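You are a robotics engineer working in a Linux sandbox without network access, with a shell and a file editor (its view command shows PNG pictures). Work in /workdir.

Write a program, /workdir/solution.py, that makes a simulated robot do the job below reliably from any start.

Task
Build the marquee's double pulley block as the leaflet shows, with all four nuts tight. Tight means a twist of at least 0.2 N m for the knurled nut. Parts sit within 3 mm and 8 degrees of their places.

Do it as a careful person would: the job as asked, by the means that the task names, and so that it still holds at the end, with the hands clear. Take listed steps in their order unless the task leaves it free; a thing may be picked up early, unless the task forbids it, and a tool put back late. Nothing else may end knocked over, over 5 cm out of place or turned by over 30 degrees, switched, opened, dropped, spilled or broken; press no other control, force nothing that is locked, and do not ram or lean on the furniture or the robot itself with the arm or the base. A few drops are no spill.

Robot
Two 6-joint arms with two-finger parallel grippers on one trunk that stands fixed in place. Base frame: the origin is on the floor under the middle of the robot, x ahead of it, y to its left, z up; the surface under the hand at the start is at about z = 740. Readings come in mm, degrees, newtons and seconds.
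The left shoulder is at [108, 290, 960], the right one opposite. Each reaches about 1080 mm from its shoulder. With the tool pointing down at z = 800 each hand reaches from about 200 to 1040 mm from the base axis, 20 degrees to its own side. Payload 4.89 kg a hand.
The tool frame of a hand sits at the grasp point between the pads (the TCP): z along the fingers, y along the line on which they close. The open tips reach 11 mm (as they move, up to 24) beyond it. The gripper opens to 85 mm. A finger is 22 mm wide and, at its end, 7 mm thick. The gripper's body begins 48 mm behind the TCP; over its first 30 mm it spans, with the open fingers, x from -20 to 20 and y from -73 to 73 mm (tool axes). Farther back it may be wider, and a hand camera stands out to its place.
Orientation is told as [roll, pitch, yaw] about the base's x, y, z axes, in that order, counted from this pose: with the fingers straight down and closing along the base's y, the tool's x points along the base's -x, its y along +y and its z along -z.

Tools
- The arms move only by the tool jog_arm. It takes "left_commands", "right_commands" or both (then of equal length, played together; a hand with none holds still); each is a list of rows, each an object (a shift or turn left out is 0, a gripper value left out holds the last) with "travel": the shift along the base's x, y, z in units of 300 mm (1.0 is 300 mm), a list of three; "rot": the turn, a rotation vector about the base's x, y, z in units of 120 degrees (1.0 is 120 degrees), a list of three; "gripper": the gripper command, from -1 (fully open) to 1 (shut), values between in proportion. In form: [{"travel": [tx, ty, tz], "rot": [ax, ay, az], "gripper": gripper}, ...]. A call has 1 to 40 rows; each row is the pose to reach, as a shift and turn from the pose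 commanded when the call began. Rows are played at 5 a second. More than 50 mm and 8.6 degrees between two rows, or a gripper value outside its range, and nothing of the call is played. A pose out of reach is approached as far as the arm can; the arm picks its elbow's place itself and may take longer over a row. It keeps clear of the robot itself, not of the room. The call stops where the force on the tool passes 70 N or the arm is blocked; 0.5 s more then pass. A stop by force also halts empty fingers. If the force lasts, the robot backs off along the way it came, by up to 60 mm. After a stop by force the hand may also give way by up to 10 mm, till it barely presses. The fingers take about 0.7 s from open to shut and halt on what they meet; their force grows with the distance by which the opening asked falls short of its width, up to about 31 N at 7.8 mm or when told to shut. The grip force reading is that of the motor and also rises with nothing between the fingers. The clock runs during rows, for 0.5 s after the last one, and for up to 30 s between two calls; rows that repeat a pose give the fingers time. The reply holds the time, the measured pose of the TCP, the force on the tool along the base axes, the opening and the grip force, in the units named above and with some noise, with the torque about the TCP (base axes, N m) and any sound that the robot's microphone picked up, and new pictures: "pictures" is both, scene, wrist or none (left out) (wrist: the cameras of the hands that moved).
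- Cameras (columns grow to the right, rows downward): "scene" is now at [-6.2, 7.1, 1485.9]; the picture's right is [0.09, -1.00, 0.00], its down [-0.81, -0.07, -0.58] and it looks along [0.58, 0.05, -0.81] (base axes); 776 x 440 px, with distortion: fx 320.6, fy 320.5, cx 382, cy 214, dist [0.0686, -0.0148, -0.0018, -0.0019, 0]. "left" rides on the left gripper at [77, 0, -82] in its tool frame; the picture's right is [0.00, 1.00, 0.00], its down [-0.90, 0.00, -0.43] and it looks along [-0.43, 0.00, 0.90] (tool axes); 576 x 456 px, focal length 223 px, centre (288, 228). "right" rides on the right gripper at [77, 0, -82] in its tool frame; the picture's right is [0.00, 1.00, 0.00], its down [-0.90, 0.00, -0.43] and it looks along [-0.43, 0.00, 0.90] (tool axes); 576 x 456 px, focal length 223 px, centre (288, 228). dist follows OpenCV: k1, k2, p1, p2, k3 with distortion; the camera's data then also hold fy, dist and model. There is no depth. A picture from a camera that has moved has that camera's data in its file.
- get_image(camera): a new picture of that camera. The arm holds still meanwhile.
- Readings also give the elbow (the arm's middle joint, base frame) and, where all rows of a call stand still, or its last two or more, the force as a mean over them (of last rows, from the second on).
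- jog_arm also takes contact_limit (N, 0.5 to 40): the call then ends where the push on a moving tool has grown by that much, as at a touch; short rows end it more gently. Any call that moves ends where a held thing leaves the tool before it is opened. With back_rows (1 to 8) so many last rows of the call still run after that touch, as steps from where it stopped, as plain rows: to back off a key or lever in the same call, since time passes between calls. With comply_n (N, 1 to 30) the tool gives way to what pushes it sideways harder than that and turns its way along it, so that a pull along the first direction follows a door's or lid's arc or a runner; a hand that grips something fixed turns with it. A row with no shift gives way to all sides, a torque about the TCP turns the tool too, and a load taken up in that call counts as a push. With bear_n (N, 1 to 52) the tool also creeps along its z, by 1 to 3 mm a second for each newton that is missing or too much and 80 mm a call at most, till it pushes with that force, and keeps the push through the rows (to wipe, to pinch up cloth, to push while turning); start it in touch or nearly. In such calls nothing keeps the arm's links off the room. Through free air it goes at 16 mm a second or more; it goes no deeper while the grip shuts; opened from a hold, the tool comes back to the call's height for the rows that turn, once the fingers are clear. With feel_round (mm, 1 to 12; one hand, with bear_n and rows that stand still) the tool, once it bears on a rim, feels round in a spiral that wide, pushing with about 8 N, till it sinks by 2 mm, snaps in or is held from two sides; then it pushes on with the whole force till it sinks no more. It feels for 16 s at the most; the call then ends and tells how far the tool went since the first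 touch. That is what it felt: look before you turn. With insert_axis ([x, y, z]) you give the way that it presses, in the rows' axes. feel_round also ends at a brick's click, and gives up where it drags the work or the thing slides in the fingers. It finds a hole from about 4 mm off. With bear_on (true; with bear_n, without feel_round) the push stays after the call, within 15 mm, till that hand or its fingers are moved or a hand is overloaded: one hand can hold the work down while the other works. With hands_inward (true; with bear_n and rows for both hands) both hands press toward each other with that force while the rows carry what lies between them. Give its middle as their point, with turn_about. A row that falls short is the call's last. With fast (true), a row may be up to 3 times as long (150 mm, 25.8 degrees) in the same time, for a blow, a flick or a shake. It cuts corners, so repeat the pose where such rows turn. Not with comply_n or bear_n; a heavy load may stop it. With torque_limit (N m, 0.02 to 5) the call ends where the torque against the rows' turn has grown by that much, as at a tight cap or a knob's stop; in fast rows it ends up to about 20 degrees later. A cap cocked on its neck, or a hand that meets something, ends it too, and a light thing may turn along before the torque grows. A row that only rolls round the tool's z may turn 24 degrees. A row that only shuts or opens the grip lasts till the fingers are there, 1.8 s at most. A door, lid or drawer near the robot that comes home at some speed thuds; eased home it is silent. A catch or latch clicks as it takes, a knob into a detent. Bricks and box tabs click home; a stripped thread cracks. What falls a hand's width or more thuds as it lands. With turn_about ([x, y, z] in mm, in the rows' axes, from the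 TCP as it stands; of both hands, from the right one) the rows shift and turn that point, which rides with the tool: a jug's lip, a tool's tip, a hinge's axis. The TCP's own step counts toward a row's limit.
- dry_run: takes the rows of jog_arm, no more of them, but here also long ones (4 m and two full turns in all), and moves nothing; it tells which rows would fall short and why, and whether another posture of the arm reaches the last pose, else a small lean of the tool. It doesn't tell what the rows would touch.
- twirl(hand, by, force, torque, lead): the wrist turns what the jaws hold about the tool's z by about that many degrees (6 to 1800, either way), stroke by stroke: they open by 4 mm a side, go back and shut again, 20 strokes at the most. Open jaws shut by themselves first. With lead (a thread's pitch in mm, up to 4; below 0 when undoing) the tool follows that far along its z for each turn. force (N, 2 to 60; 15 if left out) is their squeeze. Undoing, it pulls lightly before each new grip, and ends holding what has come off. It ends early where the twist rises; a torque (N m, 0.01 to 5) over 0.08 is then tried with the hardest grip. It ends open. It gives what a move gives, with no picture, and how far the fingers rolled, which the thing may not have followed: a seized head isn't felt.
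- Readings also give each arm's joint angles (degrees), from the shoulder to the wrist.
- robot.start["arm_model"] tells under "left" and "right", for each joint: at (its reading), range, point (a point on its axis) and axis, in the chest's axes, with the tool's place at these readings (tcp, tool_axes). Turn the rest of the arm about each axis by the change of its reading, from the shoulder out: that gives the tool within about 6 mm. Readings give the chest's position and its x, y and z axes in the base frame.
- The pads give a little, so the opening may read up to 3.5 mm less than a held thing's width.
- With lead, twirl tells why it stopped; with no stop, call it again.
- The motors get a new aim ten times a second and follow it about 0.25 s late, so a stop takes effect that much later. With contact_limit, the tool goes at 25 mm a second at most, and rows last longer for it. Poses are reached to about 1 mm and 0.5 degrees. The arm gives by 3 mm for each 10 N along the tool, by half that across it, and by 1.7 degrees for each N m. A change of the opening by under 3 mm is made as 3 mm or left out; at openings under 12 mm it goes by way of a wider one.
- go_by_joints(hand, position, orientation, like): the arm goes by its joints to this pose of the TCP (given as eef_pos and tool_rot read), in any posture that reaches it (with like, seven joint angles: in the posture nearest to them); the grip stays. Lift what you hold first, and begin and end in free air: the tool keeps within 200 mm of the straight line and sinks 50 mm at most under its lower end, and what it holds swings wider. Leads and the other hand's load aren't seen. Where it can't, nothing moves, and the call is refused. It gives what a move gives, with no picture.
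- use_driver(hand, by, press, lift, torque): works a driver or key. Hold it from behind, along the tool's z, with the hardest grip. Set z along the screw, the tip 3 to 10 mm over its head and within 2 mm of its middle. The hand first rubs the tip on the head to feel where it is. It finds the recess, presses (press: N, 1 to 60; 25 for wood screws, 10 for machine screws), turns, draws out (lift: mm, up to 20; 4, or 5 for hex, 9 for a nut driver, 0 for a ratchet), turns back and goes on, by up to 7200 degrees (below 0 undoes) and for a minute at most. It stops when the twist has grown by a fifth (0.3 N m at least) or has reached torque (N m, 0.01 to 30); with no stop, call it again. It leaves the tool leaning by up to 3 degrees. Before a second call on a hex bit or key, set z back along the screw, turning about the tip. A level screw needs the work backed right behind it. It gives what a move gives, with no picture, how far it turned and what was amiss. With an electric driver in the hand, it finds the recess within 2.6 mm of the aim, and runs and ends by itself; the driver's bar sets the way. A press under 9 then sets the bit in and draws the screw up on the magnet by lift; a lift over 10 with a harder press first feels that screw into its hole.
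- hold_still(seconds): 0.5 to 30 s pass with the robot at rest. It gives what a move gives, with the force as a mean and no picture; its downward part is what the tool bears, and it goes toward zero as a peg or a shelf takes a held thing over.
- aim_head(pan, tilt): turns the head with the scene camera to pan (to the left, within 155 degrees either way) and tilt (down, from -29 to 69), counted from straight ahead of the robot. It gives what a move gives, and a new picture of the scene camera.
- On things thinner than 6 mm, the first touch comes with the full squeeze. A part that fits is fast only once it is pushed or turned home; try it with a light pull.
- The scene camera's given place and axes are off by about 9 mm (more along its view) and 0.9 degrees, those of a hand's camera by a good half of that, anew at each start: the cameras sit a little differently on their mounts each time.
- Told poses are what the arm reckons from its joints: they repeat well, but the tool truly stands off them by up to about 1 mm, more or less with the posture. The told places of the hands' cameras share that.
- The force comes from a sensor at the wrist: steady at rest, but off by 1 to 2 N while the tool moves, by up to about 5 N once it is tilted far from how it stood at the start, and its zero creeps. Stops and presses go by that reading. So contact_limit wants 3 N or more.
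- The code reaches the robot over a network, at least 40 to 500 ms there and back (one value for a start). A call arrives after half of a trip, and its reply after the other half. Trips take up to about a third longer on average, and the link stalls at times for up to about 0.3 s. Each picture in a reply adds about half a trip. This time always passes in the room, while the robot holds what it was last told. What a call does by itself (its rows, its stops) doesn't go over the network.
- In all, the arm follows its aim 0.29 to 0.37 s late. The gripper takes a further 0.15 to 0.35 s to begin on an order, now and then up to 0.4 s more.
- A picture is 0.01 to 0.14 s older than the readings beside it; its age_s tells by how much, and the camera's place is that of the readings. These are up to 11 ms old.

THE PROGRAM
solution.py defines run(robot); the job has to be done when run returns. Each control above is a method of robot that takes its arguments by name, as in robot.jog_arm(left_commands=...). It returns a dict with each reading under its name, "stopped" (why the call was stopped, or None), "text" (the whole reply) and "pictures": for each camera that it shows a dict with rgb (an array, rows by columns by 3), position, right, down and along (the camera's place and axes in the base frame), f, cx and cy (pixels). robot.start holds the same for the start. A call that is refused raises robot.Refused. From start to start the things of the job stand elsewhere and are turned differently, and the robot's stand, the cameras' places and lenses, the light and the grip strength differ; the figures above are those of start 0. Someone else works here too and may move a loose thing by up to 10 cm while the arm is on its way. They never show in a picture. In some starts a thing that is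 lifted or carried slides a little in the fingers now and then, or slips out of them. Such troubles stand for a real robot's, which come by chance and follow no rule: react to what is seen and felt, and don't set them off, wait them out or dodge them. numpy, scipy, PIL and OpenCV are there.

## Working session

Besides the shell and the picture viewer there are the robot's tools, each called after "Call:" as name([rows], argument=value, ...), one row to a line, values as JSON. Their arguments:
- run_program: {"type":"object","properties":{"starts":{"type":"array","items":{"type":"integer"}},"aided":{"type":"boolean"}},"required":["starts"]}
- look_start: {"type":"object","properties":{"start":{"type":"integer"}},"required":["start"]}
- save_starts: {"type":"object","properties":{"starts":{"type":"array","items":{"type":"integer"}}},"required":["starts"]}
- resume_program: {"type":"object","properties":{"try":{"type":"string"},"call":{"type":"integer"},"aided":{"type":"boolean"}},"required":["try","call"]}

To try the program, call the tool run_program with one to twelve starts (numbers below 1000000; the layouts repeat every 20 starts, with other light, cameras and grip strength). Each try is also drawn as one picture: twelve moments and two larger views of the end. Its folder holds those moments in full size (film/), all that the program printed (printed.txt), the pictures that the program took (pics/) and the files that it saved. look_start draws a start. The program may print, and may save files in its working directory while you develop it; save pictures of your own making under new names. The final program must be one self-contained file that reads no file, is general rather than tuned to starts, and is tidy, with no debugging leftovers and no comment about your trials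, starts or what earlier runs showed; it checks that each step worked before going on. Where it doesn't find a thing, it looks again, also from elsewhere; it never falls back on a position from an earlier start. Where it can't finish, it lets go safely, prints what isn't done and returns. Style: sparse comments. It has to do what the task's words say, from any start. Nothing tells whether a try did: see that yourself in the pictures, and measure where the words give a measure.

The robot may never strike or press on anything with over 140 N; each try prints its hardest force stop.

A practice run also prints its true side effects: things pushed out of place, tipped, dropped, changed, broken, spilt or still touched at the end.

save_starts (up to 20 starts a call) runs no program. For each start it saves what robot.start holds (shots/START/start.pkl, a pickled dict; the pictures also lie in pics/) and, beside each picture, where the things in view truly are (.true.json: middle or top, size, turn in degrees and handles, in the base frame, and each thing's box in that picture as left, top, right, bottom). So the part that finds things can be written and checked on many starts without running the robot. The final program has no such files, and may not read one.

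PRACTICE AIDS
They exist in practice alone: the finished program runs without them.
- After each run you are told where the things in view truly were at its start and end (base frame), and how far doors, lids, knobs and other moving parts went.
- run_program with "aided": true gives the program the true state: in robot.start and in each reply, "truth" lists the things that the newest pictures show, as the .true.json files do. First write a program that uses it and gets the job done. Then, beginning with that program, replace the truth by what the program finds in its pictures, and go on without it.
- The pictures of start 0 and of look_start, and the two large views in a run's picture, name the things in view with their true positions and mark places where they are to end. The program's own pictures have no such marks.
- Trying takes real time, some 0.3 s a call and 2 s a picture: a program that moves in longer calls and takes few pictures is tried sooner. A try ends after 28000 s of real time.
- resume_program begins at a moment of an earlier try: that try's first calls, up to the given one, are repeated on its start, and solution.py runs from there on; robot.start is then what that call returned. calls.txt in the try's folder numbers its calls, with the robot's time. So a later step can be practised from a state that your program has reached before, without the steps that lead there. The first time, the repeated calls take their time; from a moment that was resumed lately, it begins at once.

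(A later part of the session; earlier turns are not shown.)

```bash
cd /workdir && cat src/e_arm.py && sed -n 1,330p src/f_build.py
```

```text
# ---------------------------------------------------------------- arms

class Trouble(Exception):
    """A step didn't work out, and may be tried again."""


class Impasse(Exception):
    """The job can't go on."""


class Arm:
    def __init__(self, robot, name):
        self.robot, self.name = robot, name
        self.side = 1 if name == "left" else -1
        self.shoulder = np.array([60.0, 420.0 * self.side])
        self.home = frame((400, 520 * self.side, 1020)) @ DOWN
        self.mount, self.table = np.eye(4), TABLE_Z
        self.held, self.held_width, self.bearing = None, 0.0, False
        self.barred = []
        self.note(robot.start)
        self.aim = self.pose

    def note(self, reply):
        roll, pitch, yaw = reply[self.name + "_tool_rot"]
        self.pose = frame(reply[self.name + "_eef_pos"], yaw, pitch, roll) @ DOWN
        self.force = np.array(reply.get(self.name + "_mean force", reply[self.name + "_contact_force"]), float)
        self.moment = np.array(reply[self.name + "_moment"], float)
        self.width = reply[self.name + "_grip_width"]
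        self.squeezing = reply[self.name + "_gripper_force"] > 2
        self.stopped, self.fell_short = reply["stopped"], "out of reach" in reply.get("text", "")

    def has_lost(self):
        return self.held is not None and abs(self.width - self.held_width) > 5

    def stretch(self, point):
        return np.linalg.norm(point[..., :2] - self.shoulder, axis=-1)

    def reaches(self, point, spare=0.0):
        return 275 + spare < self.stretch(point) < 880 - spare

    def can_take(self, tool):
        """Whether the arm reaches a pose, with its wrist in range and clear of the table and the robot."""
        wrist, tcp = carry(tool, WRIST_AT), tool[:3, 3]
        outward = tool[:2, 2] @ (wrist[:2] - self.shoulder) / self.stretch(wrist)
        rearmost = carry(tool, list(product((-20, 20), (-73, 73), (-48,))))[:, 0].min()
        to_other_arm = min(np.linalg.norm(point[:2] - (130, -350 * self.side)) for point in (wrist, tcp))
        return (self.reaches(wrist) and self.stretch(tcp) < 940 and abs(self.twist(tool)) < 160 and tilt_of(tool) < 58
                and wrist[2] - 100 * outward > TABLE_Z + 155 and rearmost > 170 and to_other_arm > 220
                and all(np.linalg.norm((wrist - point)[:2]) > 12 for point in self.barred))

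    def within_reach(self, pose):
        out, pose = self.stretch(pose[:3, 3]), pose.copy()
        pose[:2, 3] = self.shoulder + (pose[:2, 3] - self.shoulder) * np.clip(out, 270, 875) / out
        return pose

    def easy_yaw(self, point):
        """The yaw at which the wrist stands in the middle of its range."""
        dx, dy = point[:2] - self.shoulder
        return np.degrees(np.arctan2(dy, dx) + self.side * np.arcsin(min(1.0, 133 / np.hypot(dx, dy))))

    def twist(self, pose):
        return wrap(yaw_of(pose) - self.easy_yaw(pose[:3, 3]))

    def twisted(self, point, twist):
        return frame(point, self.easy_yaw(point) + twist) @ DOWN

    def jog(self, steps, width=None, **options):
        """Plays rows of a shift and a turn from the aim, and keeps track of where that leaves the aim."""
        rows = [{"travel": (step[:3] / 300).tolist(), "rot": (step[3:] / 120).tolist()} for step in steps]
        if width is not None:
            rows[0]["gripper"] = float(np.clip(1 - width / 42.5, -1, 1))
        self.note(self.robot.jog_arm(**{self.name + "_commands": rows}, **options))
        goal = nudge(np.r_[0, 0, 0, steps[-1][3:]]) @ self.aim
        goal[:3, 3] = self.aim[:3, 3] + steps[-1][:3]
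        off = as_step(inverse(goal) @ self.pose)
        loaded = np.linalg.norm(self.force) > 3.5 and np.linalg.norm(off[:3]) < 15 and not self.stopped
        self.aim = goal if loaded else goal @ nudge(off * np.where(abs(off) > 1.3, 1.0, 0.25))
        if width is None and self.has_lost():
            raise Trouble(f"the {self.held.kind.name} left the fingers")

    def go(self, *poses, width=None, stride=45.0, rest=2, **options):
        """Moves in straight lines through the poses, then stands for rest rows."""
        path, last = [], self.aim
        for pose in poses:
            shift = pose[:3, 3] - last[:3, 3]
            turn = as_step(pose @ inverse(last))[3:]
            count = max(1, int(np.ceil(max(np.linalg.norm(shift) / stride, np.linalg.norm(turn) / 7.8))))
            for part in np.arange(1, count + 1) / count:
                between = nudge(np.r_[0, 0, 0, part * turn]) @ last
                between[:3, 3] = last[:3, 3] + part * shift
                path.append(between)
            last = pose
        while path:
            piece, path = path[:22], path[22:]
            piece += [last] * (0 if path else rest)
            steps = [np.r_[(pose - self.aim)[:3, 3], as_step(pose @ inverse(self.aim))[3:]] for pose in piece]
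            self.jog(steps, width, **options)
            if self.stopped:
                return
        if self.fell_short and np.linalg.norm((last - self.pose)[:3, 3]) > 2:
            self.barred.append(carry(last, WRIST_AT))

    def grip(self, width):
        self.jog([np.zeros(6)] * 3, width)

    def roll(self, angle, width, sink=0.0, step=24.0, **options):
        """Sets the grip, then turns clockwise about the vertical while sinking."""
        parts = np.linspace(0, 1, int(np.ceil(abs(angle) / step)) + 1)
        self.jog(np.outer([*parts, 1], (0, 0, -sink, 0, 0, -angle)), width, fast=step > 8, **options)

    def travel(self, goal, height, slack=12.0, **options):
        """Goes up to a height, across, with the wrist turning within its range, and to the goal."""
        start, end = self.aim[:3, 3], goal[:3, 3]
        yaws = [self.easy_yaw(pose[:3, 3]) + self.twist(pose) for pose in (self.aim, goal)]
        start, end = np.r_[start[:2], max(height, start[2])], np.r_[end[:2], max(height, end[2])]
        way = [raised(self.aim, start[2] - self.aim[2, 3])] * bool(start[2] > self.aim[2, 3] + 1)
        count = int(max(abs(yaws[1] - yaws[0]) / 90, np.linalg.norm(end - start) / 180)) + 1
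        for part in np.arange(1, count) / count:
            way.append(self.within_reach(frame(start + part * (end - start), np.interp(part, (0, 1), yaws)) @ DOWN))
        way += [raised(goal, end[2] - goal[2, 3])] * bool(end[2] > goal[2, 3] + 1)
        self.go(*way, goal, **options)
        if self.stopped or np.linalg.norm((goal - self.pose)[:3, 3]) > slack:
            raise Trouble(f"the {self.name} hand didn't arrive ({self.stopped or 'out of reach'})")

    def lower(self, goal, limit, stride=5.0):
        """Goes on to the goal unless the hand meets something. Gives the distance that is left."""
        left = np.inf
        while True:
            self.go(goal, stride=stride, contact_limit=limit)
            before, left = left, np.linalg.norm((goal - self.pose)[:3, 3])
            if not self.stopped or left < 1.2 or left > before - 0.7:
                return left

    def look(self):
        return View(self, self.robot.get_image(camera=self.name)["pictures"][self.name])


# ---------------------------------------------------------------- the job

SLEEVE_TOP, NUT_SEAT = 48.2, 61.4
# part, bolt, height of its foot over that of the block
STEPS = [(SLEEVE, 1, 12.0), (SLEEVE, 2, 12.0),
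         (LARGE, 1, 12.0), (SMALL, 2, 12.0), (SPACER, 0, 12.0), (SPACER, 3, 12.0), (PLATE, 1, 28.7),
         (LARGE, 1, 32.7), (SMALL, 2, 32.7), (SPACER, 0, 32.7), (SPACER, 3, 32.7), (CHEEK, 1, 49.4),
         (NUT, 1, NUT_SEAT), (NUT, 2, NUT_SEAT), (NUT, 0, NUT_SEAT), (NUT, 3, NUT_SEAT)]
PITCH = 1.25
SNUG, TIGHT, AMPLE, FIRM = 0.12, 0.2, 0.28, 0.36
NUT_OPEN, HOLD_OPEN = 35.0, 56.0
CRUISE = TABLE_Z + 130
BACK = frame((0, 0, -24))
PECKS = [(0, 0), (-1, 0), (1, 0), (0, 1), (0, -1),
         (-1.3, 1.3), (1.3, -1.3), (1.3, 1.3), (-1.3, -1.3), (-2.2, 0), (2.2, 0)]


def grip_width(kind, x=0.0):
    """The opening with the 22 mm wide pads centred at x."""
    return 2 * kind.half_width(np.clip(0.0, x - 11, x + 11))


def opening(kind, grip):
    return kind.height if abs(grip[2, 1]) > 0.9 else grip_width(kind, grip[0, 3])


def pinch(tips, yaw, lean, width):
    """The tool pose that brings the finger tips down to a point."""
    dip = 11 * np.sin(np.radians(lean))
    return frame(tips, yaw) @ frame((-dip, 0, dip), pitch=lean) @ DOWN @ frame((0, 0, -tip_reach(width)))


def grips_on(thing, leans=(0,)):
    """Pairs of a tool pose in the part's frame and what speaks against it."""
    kind = thing.kind
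    if not kind.round:
        tips = max(1.2 - max(0.0, thing.pose[2, 3] - TABLE_Z), kind.height - 10)
        places = (0, -8, 8, 25, 40) if kind is PLATE else (8, 0, -8, 25, 40)
        return [(pinch((x, 0, tips), yaw, lean, grip_width(kind, x)), 0.3 * i + lean / 2)
                for lean in leans for i, x in enumerate(places) for yaw in (0, 180)]
    r, h = kind.radius, kind.height
    if thing.pose[2, 2] > 0.82:
        return [(pinch((0, 0, max(2.5, h - 16)), yaw, lean, 2 * r), lean / 2)
                for lean in leans for yaw in range(0, 360, 10)]
    # A slanted grip can tip a ring by a quarter turn; the others only carry it to where there is room for that.
    across, endwise = (DOWN @ frame((0, 0, -tip_reach(width))) for width in (2 * r, h))
    slanted = frame((min(r - 7.6, 5), 0, max(10.6, h - 20)), 180, 55) @ across
    if thing.pose[2, 2] < -0.82:
        return [(kind.turned_over @ frame(yaw=yaw) @ slanted, 0) for yaw in range(0, 360, 10)] + [
            (kind.turned_over @ grip, cost + 7) for grip, cost in grips_on(Thing(kind, np.eye(4)), leans)]
    others = [frame((min(r - 1.5, 8), 0, h / 2), 180, 90) @ across]
    others += [frame((min(r - 1.5, 8), y, h / 2), 180, 90) @ frame(yaw=90) @ endwise for y in (0, 6, -6)]
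    return [(slanted, 0), (kind.turned_over @ slanted, 7 if kind.collar else 0)] + [
        (end @ grip, 7 + abs(grip[1, 3]) / 6) for grip in others for end in (np.eye(4), kind.turned_over)]


class Builder:
    def __init__(self, robot):
        self.robot, self.bench = robot, Bench()
        self.arms = [Arm(robot, "left"), Arm(robot, "right")]
        self.lost, self.tried_on, self.twists = {}, None, {}

    def steps_left(self):
        return STEPS[len(self.bench.block.parts) if self.bench.block else 0:]

    def park(self, arm):
        if np.linalg.norm((arm.pose - arm.home)[:3, 3]) > 15:
            arm.travel(arm.home, CRUISE + 20)

    def move(self, arm, goal, **options):
        for other in self.arms:
            if other is not arm and not other.bearing:
                self.park(other)
        arm.travel(goal, CRUISE, **options)

    def look_from(self, arm, at, yaw=0.0, pitch=0.0):
        pose = arm.within_reach(frame(at, yaw, pitch) @ DOWN)
        leaflet = self.bench.leaflet
        while leaflet and leaflet.distance(carry(pose, hand_points(85))).min() < 20:
            pose = frame(-20 * leaflet.pose[:3, 0]) @ pose
        self.move(arm, pose, slack=np.inf, width=None if arm.held else 85)
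        return arm.look()

    def arm_for(self, point):
        return min(self.arms, key=lambda a: abs(a.stretch(point) - 520) - 150 * (apart(a.pose, a.home) > 15)
                   - 500 * a.reaches(point))

    # -------- looking round

    def survey(self, arm):
        bench, side = self.bench, arm.side
        views = [self.look_from(arm, (x, y * side, TABLE_Z + 190), pitch=pitch)
                 for x, y, pitch in ((380, 360, 12), (620, 330, -20), (620, 60, -20), (380, 80, 12))]
        for view in views:
            bench.floor.add(view)
        bench.leaflet = bench.floor.leaflet()
        sightings = [(view, thing) for view in views for thing in spot_all(view)]
        if not sightings:
            raise Trouble("no parts are to be seen")
        x, y = np.median([thing.pose[:2, 3] for _, thing in sightings], 0)
        at = np.array([np.clip(x, 420, 560), side * np.clip(side * y, 0, 300), TABLE_Z + 160])
        for turn in (-100, 0, 100):
            views.append(self.look_from(arm, at, arm.easy_yaw(at) + turn))
            sightings += [(views[-1], thing) for thing in spot_all(views[-1])]
        things = calibrate(arm, views, sightings)
        log("CAL", arm.name, as_step(arm.mount), arm.table, len(things))  # DEV
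        return views, things

    def take_stock(self):
        bench = self.bench
        surveys = [self.survey(arm) for arm in self.arms[::-1]]
        views = [view for own, _ in surveys for view in own]
        bench.floor = Floor()
        for view in views:
            bench.floor.add(view)
        bench.leaflet = bench.floor.leaflet()
        things = [thing for _, own in surveys for thing in own]
        for thing in sorted(things, key=lambda t: (t.kind is not BASE, t.kind.round, -t.score)):
            bench.enter(thing)
        for view in views:
            bench.update(view)
        if not self.search(BASE, 1, np.array([600, 0])):
            raise Trouble("the bolted cheek isn't to be seen")

    def examine(self, kind, points, feet):
        """Looks from three sides for a fallen part near some points, at these heights over the table."""
        bench, at = self.bench, np.r_[np.mean(points, 0)[:2], CRUISE + 10]
        arm = self.arm_for(at)
        views = [self.look_from(arm, at, arm.easy_yaw(at) + turn) for turn in (-70, 0, 70)]
        if kind.round:
            found = hunt(views, kind, points, feet, bench.solids())
        else:
            found = hunt_flat(views, kind, at, feet)
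        log("EXAMINE", kind.name, at, *((found.middle, found.pose[:3, 2], found.score) if found else ()))  # DEV
        if found and found.score > 0.6:
            standing = kind.round and found.pose[2, 2] > 0.9999
            bench.loose.append(Thing(kind, found.pose) if standing else found)

    def search(self, kind, count, near):
        """Looks over the table and on what lies there, outward from a point, till so many parts of a kind are known."""
        bench, examined = self.bench, []

        def done():
            return len(bench.all_of(kind)) >= count

        def scan(spot):
            at = np.r_[spot, TABLE_Z + 150]
            view = self.look_from(self.arm_for(at), at)
            for point in bench.strangers(view) * (kind is not BASE):
                if not done() and len(examined) < 10 and all(np.linalg.norm(point - p) > 30 for p in examined):
                    examined.append(point)
                    self.examine(kind, [point], (0, 14))
            bench.update(view)

        spots = [np.array(spot, float) for spot in product((400, 600, 780), range(-480, 601, 180))]
        tops = [top for top in bench.tops() if kind is not BASE]
        looks = [(np.linalg.norm(spot - near[:2]), scan, (spot,)) for spot in [near[:2] + (30, 0)] + spots]
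        looks += [(np.linalg.norm(points[:, :2] - near[:2], axis=1).min() + 200, self.examine, (kind, points, feet))
                  for points, feet in tops]
        for _, look, arguments in sorted(looks, key=lambda each: each[0]):
            if not done():
                look(*arguments)
        return done()

    # -------- planning

    def rate(self, arm, tool, width, solids):
        """How good a pose of the hand is: its clearance in mm, up to 8, less a little for strain."""
        if not arm.can_take(tool):
            return -np.inf
        strain = abs(arm.twist(tool)) / 100 + max(0.0, abs(arm.stretch(tool[:3, 3]) - 560) - 230) / 30
        sunk = max(0.0, arm.table - carry(tool, hand_points(width))[:, 2].min())
        way = [tool, tool @ BACK] if tilt_of(tool) > 20 else [tool]
        return min(clearance(pose, width, solids, 8.0) for pose in way) - strain - 5 * sunk

    def plan(self, thing, goal, arms):
        """The best (rating, arm, grip) to take a thing and bring it to the goal, if there is one."""
        kind, plans = thing.kind, []
        grips, solids = grips_on(thing, (0, 15, 30) if goal is None else (0,)), self.bench.solids(but=thing)
        for arm in arms:
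            taking, laying = (
                np.array([self.rate(arm, pose @ grip, opening(kind, grip) + 10, solids) - cost for grip, cost in grips])
                for pose in (thing.pose, thing.pose if goal is None else goal))
            laying = laying.max() if kind.round else laying
            both = np.minimum(taking, laying) + 0.2 * (taking + laying)
            plans.append((both.max(), arm, grips[both.argmax()][0]))
        return max(plans, key=lambda p: p[0])

    def uncover(self, kind):
        """Seeks what has been lost and, if none is known, a part of this kind, also under the drilled cheek."""
        bench = self.bench
        for lost, near in list(self.lost.items()):
            self.search(lost, sum(step[0] is lost for step in self.steps_left()), near)
            del self.lost[lost]
        for cheek in bench.all_of(CHEEK):
            if not bench.all_of(kind) and tilt_of(cheek.pose) > 3:
                self.shift(cheek, lambda pose: cheek.at(pose).distance(cheek.middle) > 90)
                self.search(kind, 1, cheek.middle)
        if not any(self.search(kind, 1, bench.block.middle) for _ in range(2)):
            raise Impasse(f"no {kind.name} is to be found")

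    def choose(self, kind, goal):
        """The arm and the part to use. Stands up what has fallen, clears the way or hands a part over where needed."""
        bench = self.bench
        for tries in range(8):
            self.uncover(kind)
            fallen = [thing for thing in bench.loose if isinstance(thing, Ring)]
            plans = [(*self.plan(thing, None if fallen else goal, self.arms), thing)
                     for thing in fallen or bench.all_of(kind)]
            rating, arm, grip, thing = max(plans, key=lambda p: p[0] + (apart(p[1].pose, p[1].home) > 15))
            log("plans", [(round(float(p[0]), 1), p[1].name, p[3].pose[:3, 3]) for p in plans])  # DEV
            in_way = [other for other in bench.loose if other is not thing and rating > -np.inf
                      and clearance(thing.pose @ grip, opening(thing.kind, grip) + 6, [other], 1.0) < -1.5]
            if in_way and tries < 2:
                self.shift(in_way[0])
            elif fallen:
                self.shift(thing)
            elif rating == -np.inf:
                self.shift(thing, lambda pose: self.plan(thing.at(pose), goal, self.arms)[0] > 0)
            else:
                return arm, thing
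        raise Trouble(f"no hand can bring a {kind.name} to its place")

    # -------- taking

    def lose(self, thing):
        self.lost[thing.kind] = thing.middle
        self.bench.forget(thing)

    def find_again(self, view, thing):
        kind, others = thing.kind, [s for s in self.bench.solids(but=thing) if s.distance(thing.pose[:3, 3]) < 90]
        if isinstance(thing, Ring):
            fit = refine(thing, [view], (0.2, 0.2, 0.2, 0.1, 0.1, 0.01), others, NARROW)
            fit.pose, fit.score = thing.pose, fit.score + 0.15
        elif kind.round:
            foot = view.arm.table if thing.pose[2, 3] < TABLE_Z + 4 else thing.pose[2, 3]
            rough = match(view, kind, thing.pose[:2, 3], 8, foot, most=1)
            fit = refine((rough or [thing])[0], [view], STANDING, others, NARROW)
        else:
            fit = refine(thing, [view], LOOSE, ranges=WIDE)
        log("found", kind.name, as_step(fit.pose), fit.score, fit.share)  # DEV
        if fit.score < 0.6 or fit.share < 0.4 or is_gone(view, fit):
            self.lose(thing)
            raise Trouble(f"the {kind.name} is no longer where it was seen")
        thing.pose = fit.pose

    def take(self, arm, thing, goal=None):
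        kind, bench, fallen = thing.kind, self.bench, isinstance(thing, Ring)
        grasp = thing.pose @ self.plan(thing, goal, [arm])[2]
        over = frame((*(thing.middle if fallen else grasp[:3, 3])[:2], max(CRUISE, grasp[2, 3] + 35)), yaw_of(grasp))
        wide = 85 if fallen else min(85, grip_width(kind) + 30)
        self.move(arm, arm.within_reach(over @ DOWN), slack=60, width=wide)
        view = arm.look()
        bench.update(view)
        self.find_again(view, thing)
        rating, _, grip = self.plan(thing, goal, [arm])
        if rating == -np.inf:
            raise Trouble(f"the {arm.name} hand doesn't reach the {kind.name}")
        width = opening(kind, grip)
        self.move(arm, thing.pose @ grip @ BACK, width=width + (10 if rating > 0 else 6))
        if not fallen:
            self.find_again(arm.look(), thing)
        grasp = thing.pose @ grip
        if apart(grasp @ BACK, arm.aim) > 1:
            arm.go(grasp @ BACK)
        if arm.lower(grasp, 6) > 2:
            self.lose(thing)
            raise Trouble(f"the fingers met something beside the {kind.name}")
        arm.grip(0)
        if abs(arm.width - width + 0.3) > 2 + fallen:
            self.lose(thing)
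            raise Trouble(f"the fingers closed to {arm.width:.1f} mm on what should be a {kind.name}")
        bench.forget(thing)
        held = arm.held = thing.at(inverse(arm.pose) @ thing.pose)
        arm.held_width = arm.width
        if not kind.round:
            self.measure_held(arm, [arm.look()])
            return
        held.pose[1, 3] -= held.middle[1]
        if held.pose[2, 2] > 0 and not kind.collar:
            held.pose = held.pose @ kind.turned_over
        held.pose = held.pose @ frame(yaw=np.degrees(np.arctan2(held.pose[2, 1], held.pose[2, 0])))

    def measure_held(self, arm, views):
        held, freedom = arm.held, STANDING if arm.held.kind.round else LOOSE
        fits = [refine(held.at(view.tool @ held.pose), [view], freedom) for view in views]
        step = as_step(inverse(views[-1].tool @ held.pose) @ fits[-1].pose)
        log("held", as_step(DOWN @ held.pose), "+", step, "q", *[f.score for f in fits], fits[0].share)  # DEV
        if min(fit.score for fit in fits) < 0.45 or held.kind.round and np.linalg.norm(step[:3]) > 1.8:
            raise Trouble(f"the {held.kind.name} doesn't sit in the fingers as it should")
        held.pose = held.pose @ nudge(step * (0.5 if held.kind.round else 1.0))

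    def let_go(self, arm):
        if arm.squeezing or arm.held:
            arm.grip(arm.width + 9)
        arm.held, arm.bearing = None, False
        if arm.aim[2, 3] < CRUISE - 1:
            arm.go(raised(arm.aim, CRUISE - arm.aim[2, 3]), stride=30)

    def place_for(self, arm, suits):
        """The held part at the nearest free place of the table that suits, or None."""
        bench, held, solids = self.bench, arm.held, self.bench.solids()
        kind, now, lean = held.kind, arm.pose @ held.pose, tilt_of(held.pose)
        yaws = yaw_of(now) + np.array([0, 30, -30, 60, -60, 90, -90] + [120, -120, 150, -150, 180] * bool(lean > 20))
        for margin in (40, 24, 12)[int(lean < 20):]:
            for place in bench.floor.free_places(kind, solids, now[:3, 3], yaws, margin):
                laid = Thing(kind, place)
                if kind.round and (lean > 70 or held.pose[2, 2] > 0):
                    tilt = 90 if lean > 40 else 180
                    laid = Ring.around(kind, place[:3, 3] + (0, 0, rest_height(kind, tilt)), yaw_of(place), tilt)
                if (arm.reaches(place[:3, 3], 20)
                        and self.rate(arm, laid.pose @ inverse(held.pose), round(arm.width) + 10, solids) > 3
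                        and (self.plan(laid, None, self.arms)[0] > 6 if isinstance(laid, Ring) else suits(place))):
                    return laid
        return None

    def set_down(self, arm, suits=lambda pose: True):
        bench, held = self.bench, arm.held
        height = BOLT_TOP + 25
        if arm.lower(raised(arm.aim, max(1.0, arm.table + height - (arm.aim @ held.pose)[2, 3])), 12) > 3:
            self.give_up(arm)
            raise Trouble(f"the {held.kind.name} doesn't come up")
        for _ in range(4):
            laid = self.place_for(arm, suits) or self.place_for(arm, lambda pose: True)
            if laid is None:
                break
            tool = laid.pose @ inverse(held.pose)
            self.move(arm, raised(tool, height), stride=30)
            bench.update(arm.look())
            if min(s.distance(carry(laid.pose, held.kind.rims[:, :3] * (1, 1, 0.2))).min() for s in bench.solids()) > 8:
```

```bash
cd /workdir && sed -n 331,700p src/f_build.py; cat tf.py; cat mk.py; cat ed.py
```

```text
                arm.go(raised(tool, 30), stride=20)
                arm.lower(raised(tool, -4), 5, stride=3)
                bench.loose.append(laid)
                self.let_go(arm)
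                return laid
        self.give_up(arm)
        raise Trouble(f"there is no free place for the {held.kind.name}")

    def give_up(self, arm):
        """Lowers the held part till it rests on something, and lets go of it."""
        self.lost[arm.held.kind] = arm.pose[:3, 3]
        if not arm.has_lost():
            arm.lower(raised(arm.aim, arm.table - (arm.aim @ arm.held.pose)[2, 3]), 5)
        self.let_go(arm)

    def shift(self, thing, suits=lambda pose: True):
        rating, arm, _ = self.plan(thing, None, self.arms)
        if rating == -np.inf:
            raise Impasse(f"no hand reaches the {thing.kind.name}")
        self.take(arm, thing)
        self.set_down(arm, suits)

    def free_hands(self):
        for arm in sorted(self.arms, key=lambda a: a.bearing):
            if arm.held:
                arm.grip(0)
                if arm.has_lost():
                    self.give_up(arm)
                else:
                    self.lose(self.set_down(arm))
            if arm.bearing:
                self.park(self.arms[arm is self.arms[0]])
            self.let_go(arm)

    def attempt(self, step, *arguments):
        for tries_left in range(9, -1, -1):
            try:
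                self.free_hands()
                return step(*arguments)
            except (Trouble, self.robot.Refused, np.linalg.LinAlgError) as trouble:
                log("TROUBLE", trouble)  # DEV
                if not tries_left:
                    raise Impasse(trouble) from None
                print(f"Trying again: {trouble}.")

    # -------- fitting

    def find_block(self, arm, views, maybe=None):
        """Fits the block to the views. If it isn't there, seeks it from higher up, and the step must begin anew."""
        bench, before = self.bench, self.bench.block.pose
        if bench.locate_block(views, maybe):
            if apart(before, bench.block.pose) < 15 and abs(wrap(yaw_of(before) - yaw_of(bench.block.pose))) < 10:
                return
        else:
            middle = carry(before, (27, 0, 200))
            for step in ((40, 0, 0), (0, 120, 0), (0, -120, 0), (-80, 0, 0)):
                if bench.locate_block([self.look_from(arm, middle + step)], maybe):
                    break
        raise Trouble("the block isn't where it was")

    def gap_under(self, view, part):
        """How far over its seat a part sits on its bolt, or None if it isn't there."""
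        block, kind = self.bench.block, part.kind
        seat = block.pose @ part.pose
        model = Ring(kind, seat) if kind.round and kind is not NUT else part
        play = (0.01, 0.01, 3, 0.01, 0.01, 0.01) if kind.round else (0.1, 0.1, 3, 1, 2, 0.3)
        for gaps in (np.arange(0, 10, 3), np.arange(12, BOLT_TOP + 2 - part.pose[2, 3], 3)):
            fits = [refine(model.at(raised(seat, gap)), [view], play, [block]) for gap in gaps]
            fit = max(fits, key=lambda f: f.score)
            eased = refine(fit, [view], (0.3, 0.3, 0.3, 0.01, 0.01, 0.01), [block], NARROW)
            log("GAP", as_step(inverse(seat) @ fit.pose), fit.score, eased.score, fit.share)  # DEV
            if max(fit.score, eased.score) > (0.59 if kind is NUT else 0.66) and fit.share > 0.4:
                return fit.pose[2, 3] - seat[2, 3]
        return None

    def thread_on(self, arm, part):
        """Brings the held part down over the bolts to its seat."""
        bench, kind = self.bench, part.kind
        seat, turn = part.pose[2, 3], np.eye(4)
        if kind.round:
            turns = [frame(yaw=yaw) for yaw in range(0, 360, 10)]
            tools = [bench.block.pose @ part.pose @ t @ inverse(arm.held.pose) for t in turns]
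            middle = carry(bench.block.pose, (27, 0, 0))
            turn = turns[np.argmax([self.rate(arm, tool, arm.width + 10, bench.solids())
                                    - np.linalg.norm((carry(tool, CAMERA_AT) - middle)[:2]) / 50 for tool in tools])]

        def tool_at(height, shift=(0, 0)):
            pose = bench.block.pose @ raised(part.pose, height - seat) @ turn @ inverse(arm.held.pose)
            return pose @ frame((*shift, 0))

        self.tried_on = part
        self.move(arm, tool_at(BOLT_TOP + 25, (0, 0 if kind.round else 70)), stride=30)
        views = []
        for side in (0,) if kind.round else (70, -70):
            arm.go(arm.within_reach(tool_at(BOLT_TOP + (8 if kind.round else 12), (0, side))), stride=25)
            views.append(arm.look())
        self.measure_held(arm, views)
        self.find_block(arm, views)
        arm.go(tool_at(BOLT_TOP + 8), tool_at(BOLT_TOP + 2.5), stride=20)
        shift = self.pass_rim(arm, tool_at, BOLT_TOP)
        if kind in (LARGE, SMALL, PLATE):
            if arm.lower(tool_at(SLEEVE_TOP + 2.5, shift), 7) > 2:
                raise Trouble(f"the {kind.name} stuck on the way down")
            shift = self.pass_rim(arm, tool_at, SLEEVE_TOP, shift)
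        left = arm.lower(tool_at(BOLT_TOP - 8 if kind is NUT else seat, shift), 7)
        log("SEAT", kind.name, left)  # DEV
        if left > 3:
            raise Trouble(f"the {kind.name} stuck on the way down")

    def pass_rim(self, arm, tool_at, height, centre=(0, 0)):
        """Tries round a centre till the held part slips over a rim at this height. Gives the shift that did it."""
        free = arm.force[2]
        for i, shift in enumerate(np.add(PECKS, centre)):
            if i:
                arm.go(raised(arm.aim, 6), tool_at(height + 2.5, shift), stride=3)
            arm.go(tool_at(height - 3.5, shift), stride=1.5)
            log("PROBE", arm.held.kind.name, height, shift, arm.force[2] - free, as_step(inverse(arm.aim) @ arm.pose))  # DEV
            if arm.force[2] - free < 3.5:
                return shift
        raise Trouble(f"the {arm.held.kind.name} didn't go on")

    def inspect(self, part):
        """Looks at a part's place on the block. Gives the arm that looked and the gap under the part."""
        at = np.r_[(self.bench.block.pose @ part.pose)[:2, 3], CRUISE]
        arm = max(self.arms, key=lambda a: (a.reaches(at), -np.linalg.norm(a.pose[:3, 3] - at)))
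        for turn in (None, -50, 50):
            there = turn is None and np.linalg.norm(arm.pose[:3, 3] - at) < 45
            view = arm.look() if there else self.look_from(arm, at, arm.easy_yaw(at) + (turn or 0))
            self.find_block(arm, [view], part)
            gap = self.gap_under(view, part)
            if gap is not None:
                break
        return arm, gap

    def fit(self, part):
        bench, kind = self.bench, part.kind
        log("=====", kind.name, part.pose[:3, 3])  # DEV
        allowed = 5.0 if kind.round and kind is not NUT else 2.8
        arm, gap = self.inspect(part) if self.tried_on is part else (None, None)
        self.tried_on = None if gap is None else part
        if gap is None or gap > (9.5 if kind is NUT else allowed):
            goal = bench.block.pose @ part.pose
            arm, thing = self.choose(kind, goal) if gap is None else (arm, part.at(raised(goal, gap)))
            self.take(arm, thing, goal)
            self.thread_on(arm, part)
        if kind is NUT:
            self.run_down(arm, part)
        self.let_go(arm)
        gap = self.inspect(part)[1]
        if gap is None or gap > allowed:
            raise Trouble(f"the {kind.name} isn't on its seat")
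        bench.block.parts.append(part)

    # -------- nuts

    def nut_gap(self, arm, nut):
        view = arm.look()
        self.find_block(arm, [view])
        gap = self.gap_under(view, nut)
        if gap is None:
            raise Trouble("the nut isn't to be seen on its bolt")
        return gap

    def nut_grasp(self, nut, gap=0.0):
        return carry(self.bench.block.pose @ nut.pose, (0, 0, tip_reach(grip_width(NUT)) + 3 + max(gap, 0.0)))

    def stroke(self, arm, point, solids, longest):
        """The twist to begin at and the length of the longest stroke that keeps the hand clear."""
        twists = np.arange(-150, 151, 10)
        room = [clearance(arm.twisted(point, twist), NUT_OPEN, solids, 40.0) for twist in twists]
        for count in range(longest // 10, 3, -1):
            windows = [(min(room[i - count:i + 1]) - abs(twists[i] - 5 * count) / 50, twists[i])
                       for i in range(count, len(twists))]
            if max(windows)[0] > 8:
                log("stroke", max(windows), count)  # DEV
                return max(windows)[1], 10 * count
        raise Trouble("there is no room to turn the nut")

    def run_down(self, arm, nut):
        """Spins the nut down, with a light grip, to its seat."""
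        arm.grip(NUT_OPEN)
        arm.held, seated = None, False
        for _ in range(4):
            gap = self.nut_gap(arm, nut)
            if gap < (2.0 if seated else 1.0):
                return
            first, length = self.stroke(arm, self.nut_grasp(nut), self.bench.solids(but=self.bench.block), 290)
            gap = min(gap + 0.3, 7.4)
            while gap > 0.1:
                arm.roll(arm.twist(arm.aim) - first, NUT_OPEN)
                start = arm.twisted(self.nut_grasp(nut, gap), first)
                if np.linalg.norm((start - arm.aim)[:3, 3]) > 0.7:
                    arm.lower(start, 6)
                sink = min(gap, length / 360 * PITCH)
                arm.roll(sink / PITCH * 360, grip_width(NUT) - 3, sink, torque_limit=SNUG)
                seated = arm.stopped
                gap = 0.0 if seated else gap - sink
            arm.grip(NUT_OPEN)
        raise Trouble("the nut doesn't run down")

    def square_up(self):
        """Lays the block crosswise and in the open, unless it lies so, where a hand can work on either end."""
        bench = self.bench

        def handy(pose):
            ends = sorted(carry(pose, [(BOLTS[0], 0, 0), (BOLTS[3], 0, 0)]), key=lambda end: -end[1])
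            middle = np.mean(ends, 0)
            return (abs(abs(yaw_of(pose)) - 90) < 25 and abs(middle[1]) < 160
                    and all(arm.reaches(point, 50) for arm, end in zip(self.arms, ends) for point in (end, middle))
                    and (not bench.leaflet or bench.leaflet.distance(ends).min() > 80))

        if handy(bench.block.pose):
            return
        places = bench.floor.free_places(PLATE, bench.solids(but=bench.block), bench.block.pose[:3, 3],
                                         [np.copysign(90, yaw_of(bench.block.pose))], 25)
        goal = next((pose for pose in places if all(handy(frame((15, y, 0)) @ pose) for y in (15, -15))), None)
        if goal is None:
            return
        grips = [raised(grip, 42) for grip, _ in grips_on(bench.block)[:2]]
        _, arm, grip = max(((sum(self.rate(arm, pose @ grip, 75, bench.solids(but=bench.block))
                                 for pose in (bench.block.pose, goal)), arm, grip)
                            for arm in self.arms for grip in grips), key=lambda way: way[0])
        self.move(arm, raised(bench.block.pose @ grip, 60), width=78)
        self.find_block(arm, [arm.look()])
        arm.go(raised(bench.block.pose @ grip, 30))
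        if arm.lower(bench.block.pose @ grip, 6) > 2:
            raise Trouble("the fingers met something beside the block")
        arm.grip(0)
        arm.go(raised(arm.aim, 22), raised(goal @ grip, 22), stride=12)
        bench.block.pose = arm.pose @ inverse(grip)
        if not arm.stopped:
            arm.lower(raised(arm.aim, arm.table - bench.block.pose[2, 3] - 1), 6, stride=3)
        bench.block.pose[2, 3] = arm.table
        arm.grip(78)
        self.let_go(arm)
        if not bench.locate_block([arm.look()]) or not handy(bench.block.pose):
            raise Trouble("the block didn't come to lie crosswise")

    def hold_pose(self, end, kind):
        """The pose, leaning outward, and the opening to hold an end bolt's nut or the cheek under it."""
        outward = np.sign(BOLTS[end])
        width, height = (grip_width(NUT), 73) if kind is NUT else (grip_width(CHEEK, BOLTS[end] - outward), 54)
        tips = frame((BOLTS[end] - 4 * outward, 0, height), 90 - 90 * outward, 45)
        return self.bench.block.pose @ tips @ DOWN @ frame((0, 0, -tip_reach(width))), width

    def hold(self, arm, end, kind):
        """Takes hold of the block; of a nut too lightly to undo it."""
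        pose, width = self.hold_pose(end, kind)
        if arm.bearing:
            arm.grip(HOLD_OPEN)
        arm.bearing = True
        if arm.lower(pose, 7) > 4:
            raise Trouble("the fingers met something beside the block")
        arm.grip(width - 4 if kind is NUT else 0)
        if abs(arm.width - width) > 3:
            raise Trouble("the holding hand didn't get hold of the block")

    def twist_hard(self, arm, first):
        """Turns a nut by small steps, till it is firm or the fingers have slipped on it. Gives the highest twist."""
        idle, readings = arm.moment[2], []
        arm.grip(0)
        while len(readings) < 14 and max(readings, default=idle) - idle < FIRM:
            arm.jog([np.array([0, 0, 0, 0, 0, -4.0])])
            readings.append(arm.moment[2])
        on_nut = abs(arm.width - grip_width(NUT)) < 2 and np.linalg.norm(arm.force[:2]) < 12
        arm.roll(arm.twist(arm.aim) - first, NUT_OPEN)
        log("X TWISTS", np.array(readings), idle, arm.moment[2], on_nut)  # DEV
        if not on_nut:
            raise Trouble("the hand met something else while it turned a nut")
        return max(readings) - (idle + arm.moment[2]) / 2

    def tighten(self, arm, nut, holder, end):
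        """Tightens a nut and gives the twist that it took."""
        solids = self.bench.solids(but=self.bench.block) + [Boxes(holder.pose, hand_boxes(HOLD_OPEN))]
        first, length = self.stroke(arm, self.nut_grasp(nut), solids, 240)
        self.move(arm, arm.twisted(self.nut_grasp(nut, 20), first), width=NUT_OPEN)
        self.nut_gap(arm, nut)
        if arm.lower(arm.twisted(self.nut_grasp(nut), first), 6) > 2:
            raise Trouble("the fingers met something beside the nut")
        for _ in range(600 // length):
            arm.roll(length, 0, step=12, torque_limit=SNUG)
            seated = arm.stopped
            arm.roll(arm.twist(arm.aim) - first, NUT_OPEN)
            if seated:
                break
        twist = self.twist_hard(arm, first)
        if twist < SNUG:
            raise Trouble("a nut doesn't come to its seat")
        if twist < AMPLE:
            # Weak fingers slip early. The nut turns on more easily while the cheek under it is held.
            self.hold(holder, end, CHEEK)
            arm.roll(15, 0, step=5)
            arm.roll(arm.twist(arm.aim) - first, NUT_OPEN)
            self.hold(holder, end, NUT)
            twist = self.twist_hard(arm, first)
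        self.let_go(arm)
        return twist

    def loose_nuts(self):
        return [bolt for bolt in range(len(BOLTS)) if self.twists.get(bolt, 0.0) < TIGHT]

    def tighten_pair(self, bolts, end):
        """Tightens the nuts on two bolts, while the other hand holds the far end."""
        bolts = [bolt for bolt in bolts if bolt in self.loose_nuts()]
        if not bolts:
            return
        log("===== tighten", end)  # DEV
        self.square_up()
        arm, holder = sorted(self.arms, key=lambda a: a.side * BOLTS[end] * self.bench.block.pose[1, 0])
        self.move(holder, raised(self.hold_pose(end, NUT)[0], 35), width=HOLD_OPEN)
        self.find_block(holder, [holder.look()])
        holder.go(raised(self.hold_pose(end, NUT)[0], 20))
        self.hold(holder, end, NUT)
        for bolt in bolts:
            self.twists[bolt] = self.tighten(arm, Thing(NUT, frame((BOLTS[bolt], 0, NUT_SEAT))), holder, end)

    def build(self):
        self.attempt(self.take_stock)
        self.robot.stock()  # DEV
        for kind, bolt, seat in self.steps_left():
            self.attempt(self.fit, Thing(kind, frame((BOLTS[bolt], 0, seat))))
        if len(self.bench.block.parts) < 16: return  # DEV
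        for bolts, end in [((1, 0), 3), ((2, 3), 0)] * 2:
            self.attempt(self.tighten_pair, bolts, end)
        self.robot.after(globals())  # DEV

    def withdraw(self):
        for arm in self.arms:
            self.attempt(self.park, arm)

    def report(self):
        for bolt, twist in sorted(self.twists.items()):
            print(f"The nut on bolt {bolt + 1} took a twist of {twist:.2f} N m.")
        for kind, bolt, _ in self.steps_left():
            print(f"Not done: {kind.name} on bolt {bolt + 1}.")
        for bolt in self.loose_nuts():
            print(f"Not done: tightening the nut on bolt {bolt + 1}.")


def run(robot):
    robot = Rec(robot)  # DEV
    builder = Builder(robot)
    robot.watch(builder, globals())  # DEV
    for task in (builder.build, builder.withdraw):
        try:
            task()
        except Impasse as reason:
            print(f"Stopped: {reason}.")
    builder.report()
# views of a try of the final build, from its pictures alone
from off import *
def final_views(run,pick):
    fs=sorted(glob.glob(f'/workdir/runs/{run}/pics/*_[lr]*.png'),key=lambda f:int(os.path.basename(f).split('_')[0]));fs=[f for f in fs if '/000' not in f]
    st=pickle.load(open('/workdir/shots/0/start.pkl','rb'))
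    arms={n:FA(n) for n in('left','right')};M={}
    for n in arms:
        d=json.load(open(f'/workdir/runs/{run}/pics/000_{n}.json'));M[n]=None
    def view(f):
        n='left' if 'left' in f else 'right';a=arms[n];p=json.load(open(f[:-3]+'json'));p['rgb']=cv2.imread(f)[...,::-1].copy()
        R=np.array([p['right'],p['down'],p['along']]).T@np.array([[0,1,0],[-.903,0,-.43],[-.43,0,.903]])
        a.pose=np.eye(4);a.pose[:3,:3]=Rotation.from_matrix(R).as_matrix();a.pose[:3,3]=p['position']-a.pose[:3,:3]@CAMERA_AT;a.width=85
        v=View(a,p);v.raw=p['rgb'];v.file=f;return v
    for n,own in(('right',fs[:7]),('left',fs[7:14])):
        vs=[view(f) for f in own];calibrate(arms[n],vs,[(v,t) for v in vs for t in spot_all(v)])
    return [view(f) for f in pick(fs)]
if __name__=='__main__':
    import time
    V=final_views('029_start127',lambda fs:fs[-18:])
    for i in(0,6,12):
        t0=time.time();vs=V[i+1:i+4]
        for p in((481,32),(353,48)):
            r=hunt(vs,NUT,[np.r_[p,740]],(0,14),[]);log(r.middle,r.pose[:3,2],float(r.score),float(np.mean([v.likeness(r) for v in vs])),time.time()-t0)
            o=settle(r.at(r.pose@NUT.turned_over),vs,[]);log('   other way',o.middle,o.pose[:3,2],float(o.score),float(np.mean([v.likeness(o) for v in vs])))
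    r=hunt(V[1:4],NUT,[np.r_[481,32,740]],(0,14),[])
    for rc in(7,7.5,8,8.5):
        for hc in(4,4.5,5,5.5,6):
            NUT.drums=[(rc,0,hc),(13.1,hc,15.)];f=refine(r,V[:6],STANDING);print(rc,hc,round(f.score,2),np.mean([v.likeness(f) for v in V[:6]]).round(2),end=' | ')
        print()
import glob,sys
s=''.join(open(f).read() for f in sorted(glob.glob('/workdir/src/*.py')))
if 'final' in sys.argv:s=''.join(l for l in s.splitlines(True) if '# DEV' not in l)
else:s=s.replace('\nTABLE_Z =',"\nimport sys; sys.path.insert(0, '/workdir')\nfrom rec import Rec, log\n\nTABLE_Z =",1)
open('/workdir/solution.py','w').write(s);compile(s,'s','exec')
def sub(f,a,b):
    f='/workdir/src/'+[x for x in __import__('os').listdir('/workdir/src') if x[0]==f][0]
    s=open(f).read();assert s.count(a)==1,(f,a,s.count(a));open(f,'w').write(s.replace(a,b))
def span(f,a,b,new):
    """replace from a up to (not including) b"""
    f='/workdir/src/'+[x for x in __import__('os').listdir('/workdir/src') if x[0]==f][0]
    s=open(f).read();assert s.count(a)==1,(f,a,s.count(a));i=s.index(a);j=s.index(b,i+1) if b else len(s);open(f,'w').write(s[:i]+new+s[j:])
```

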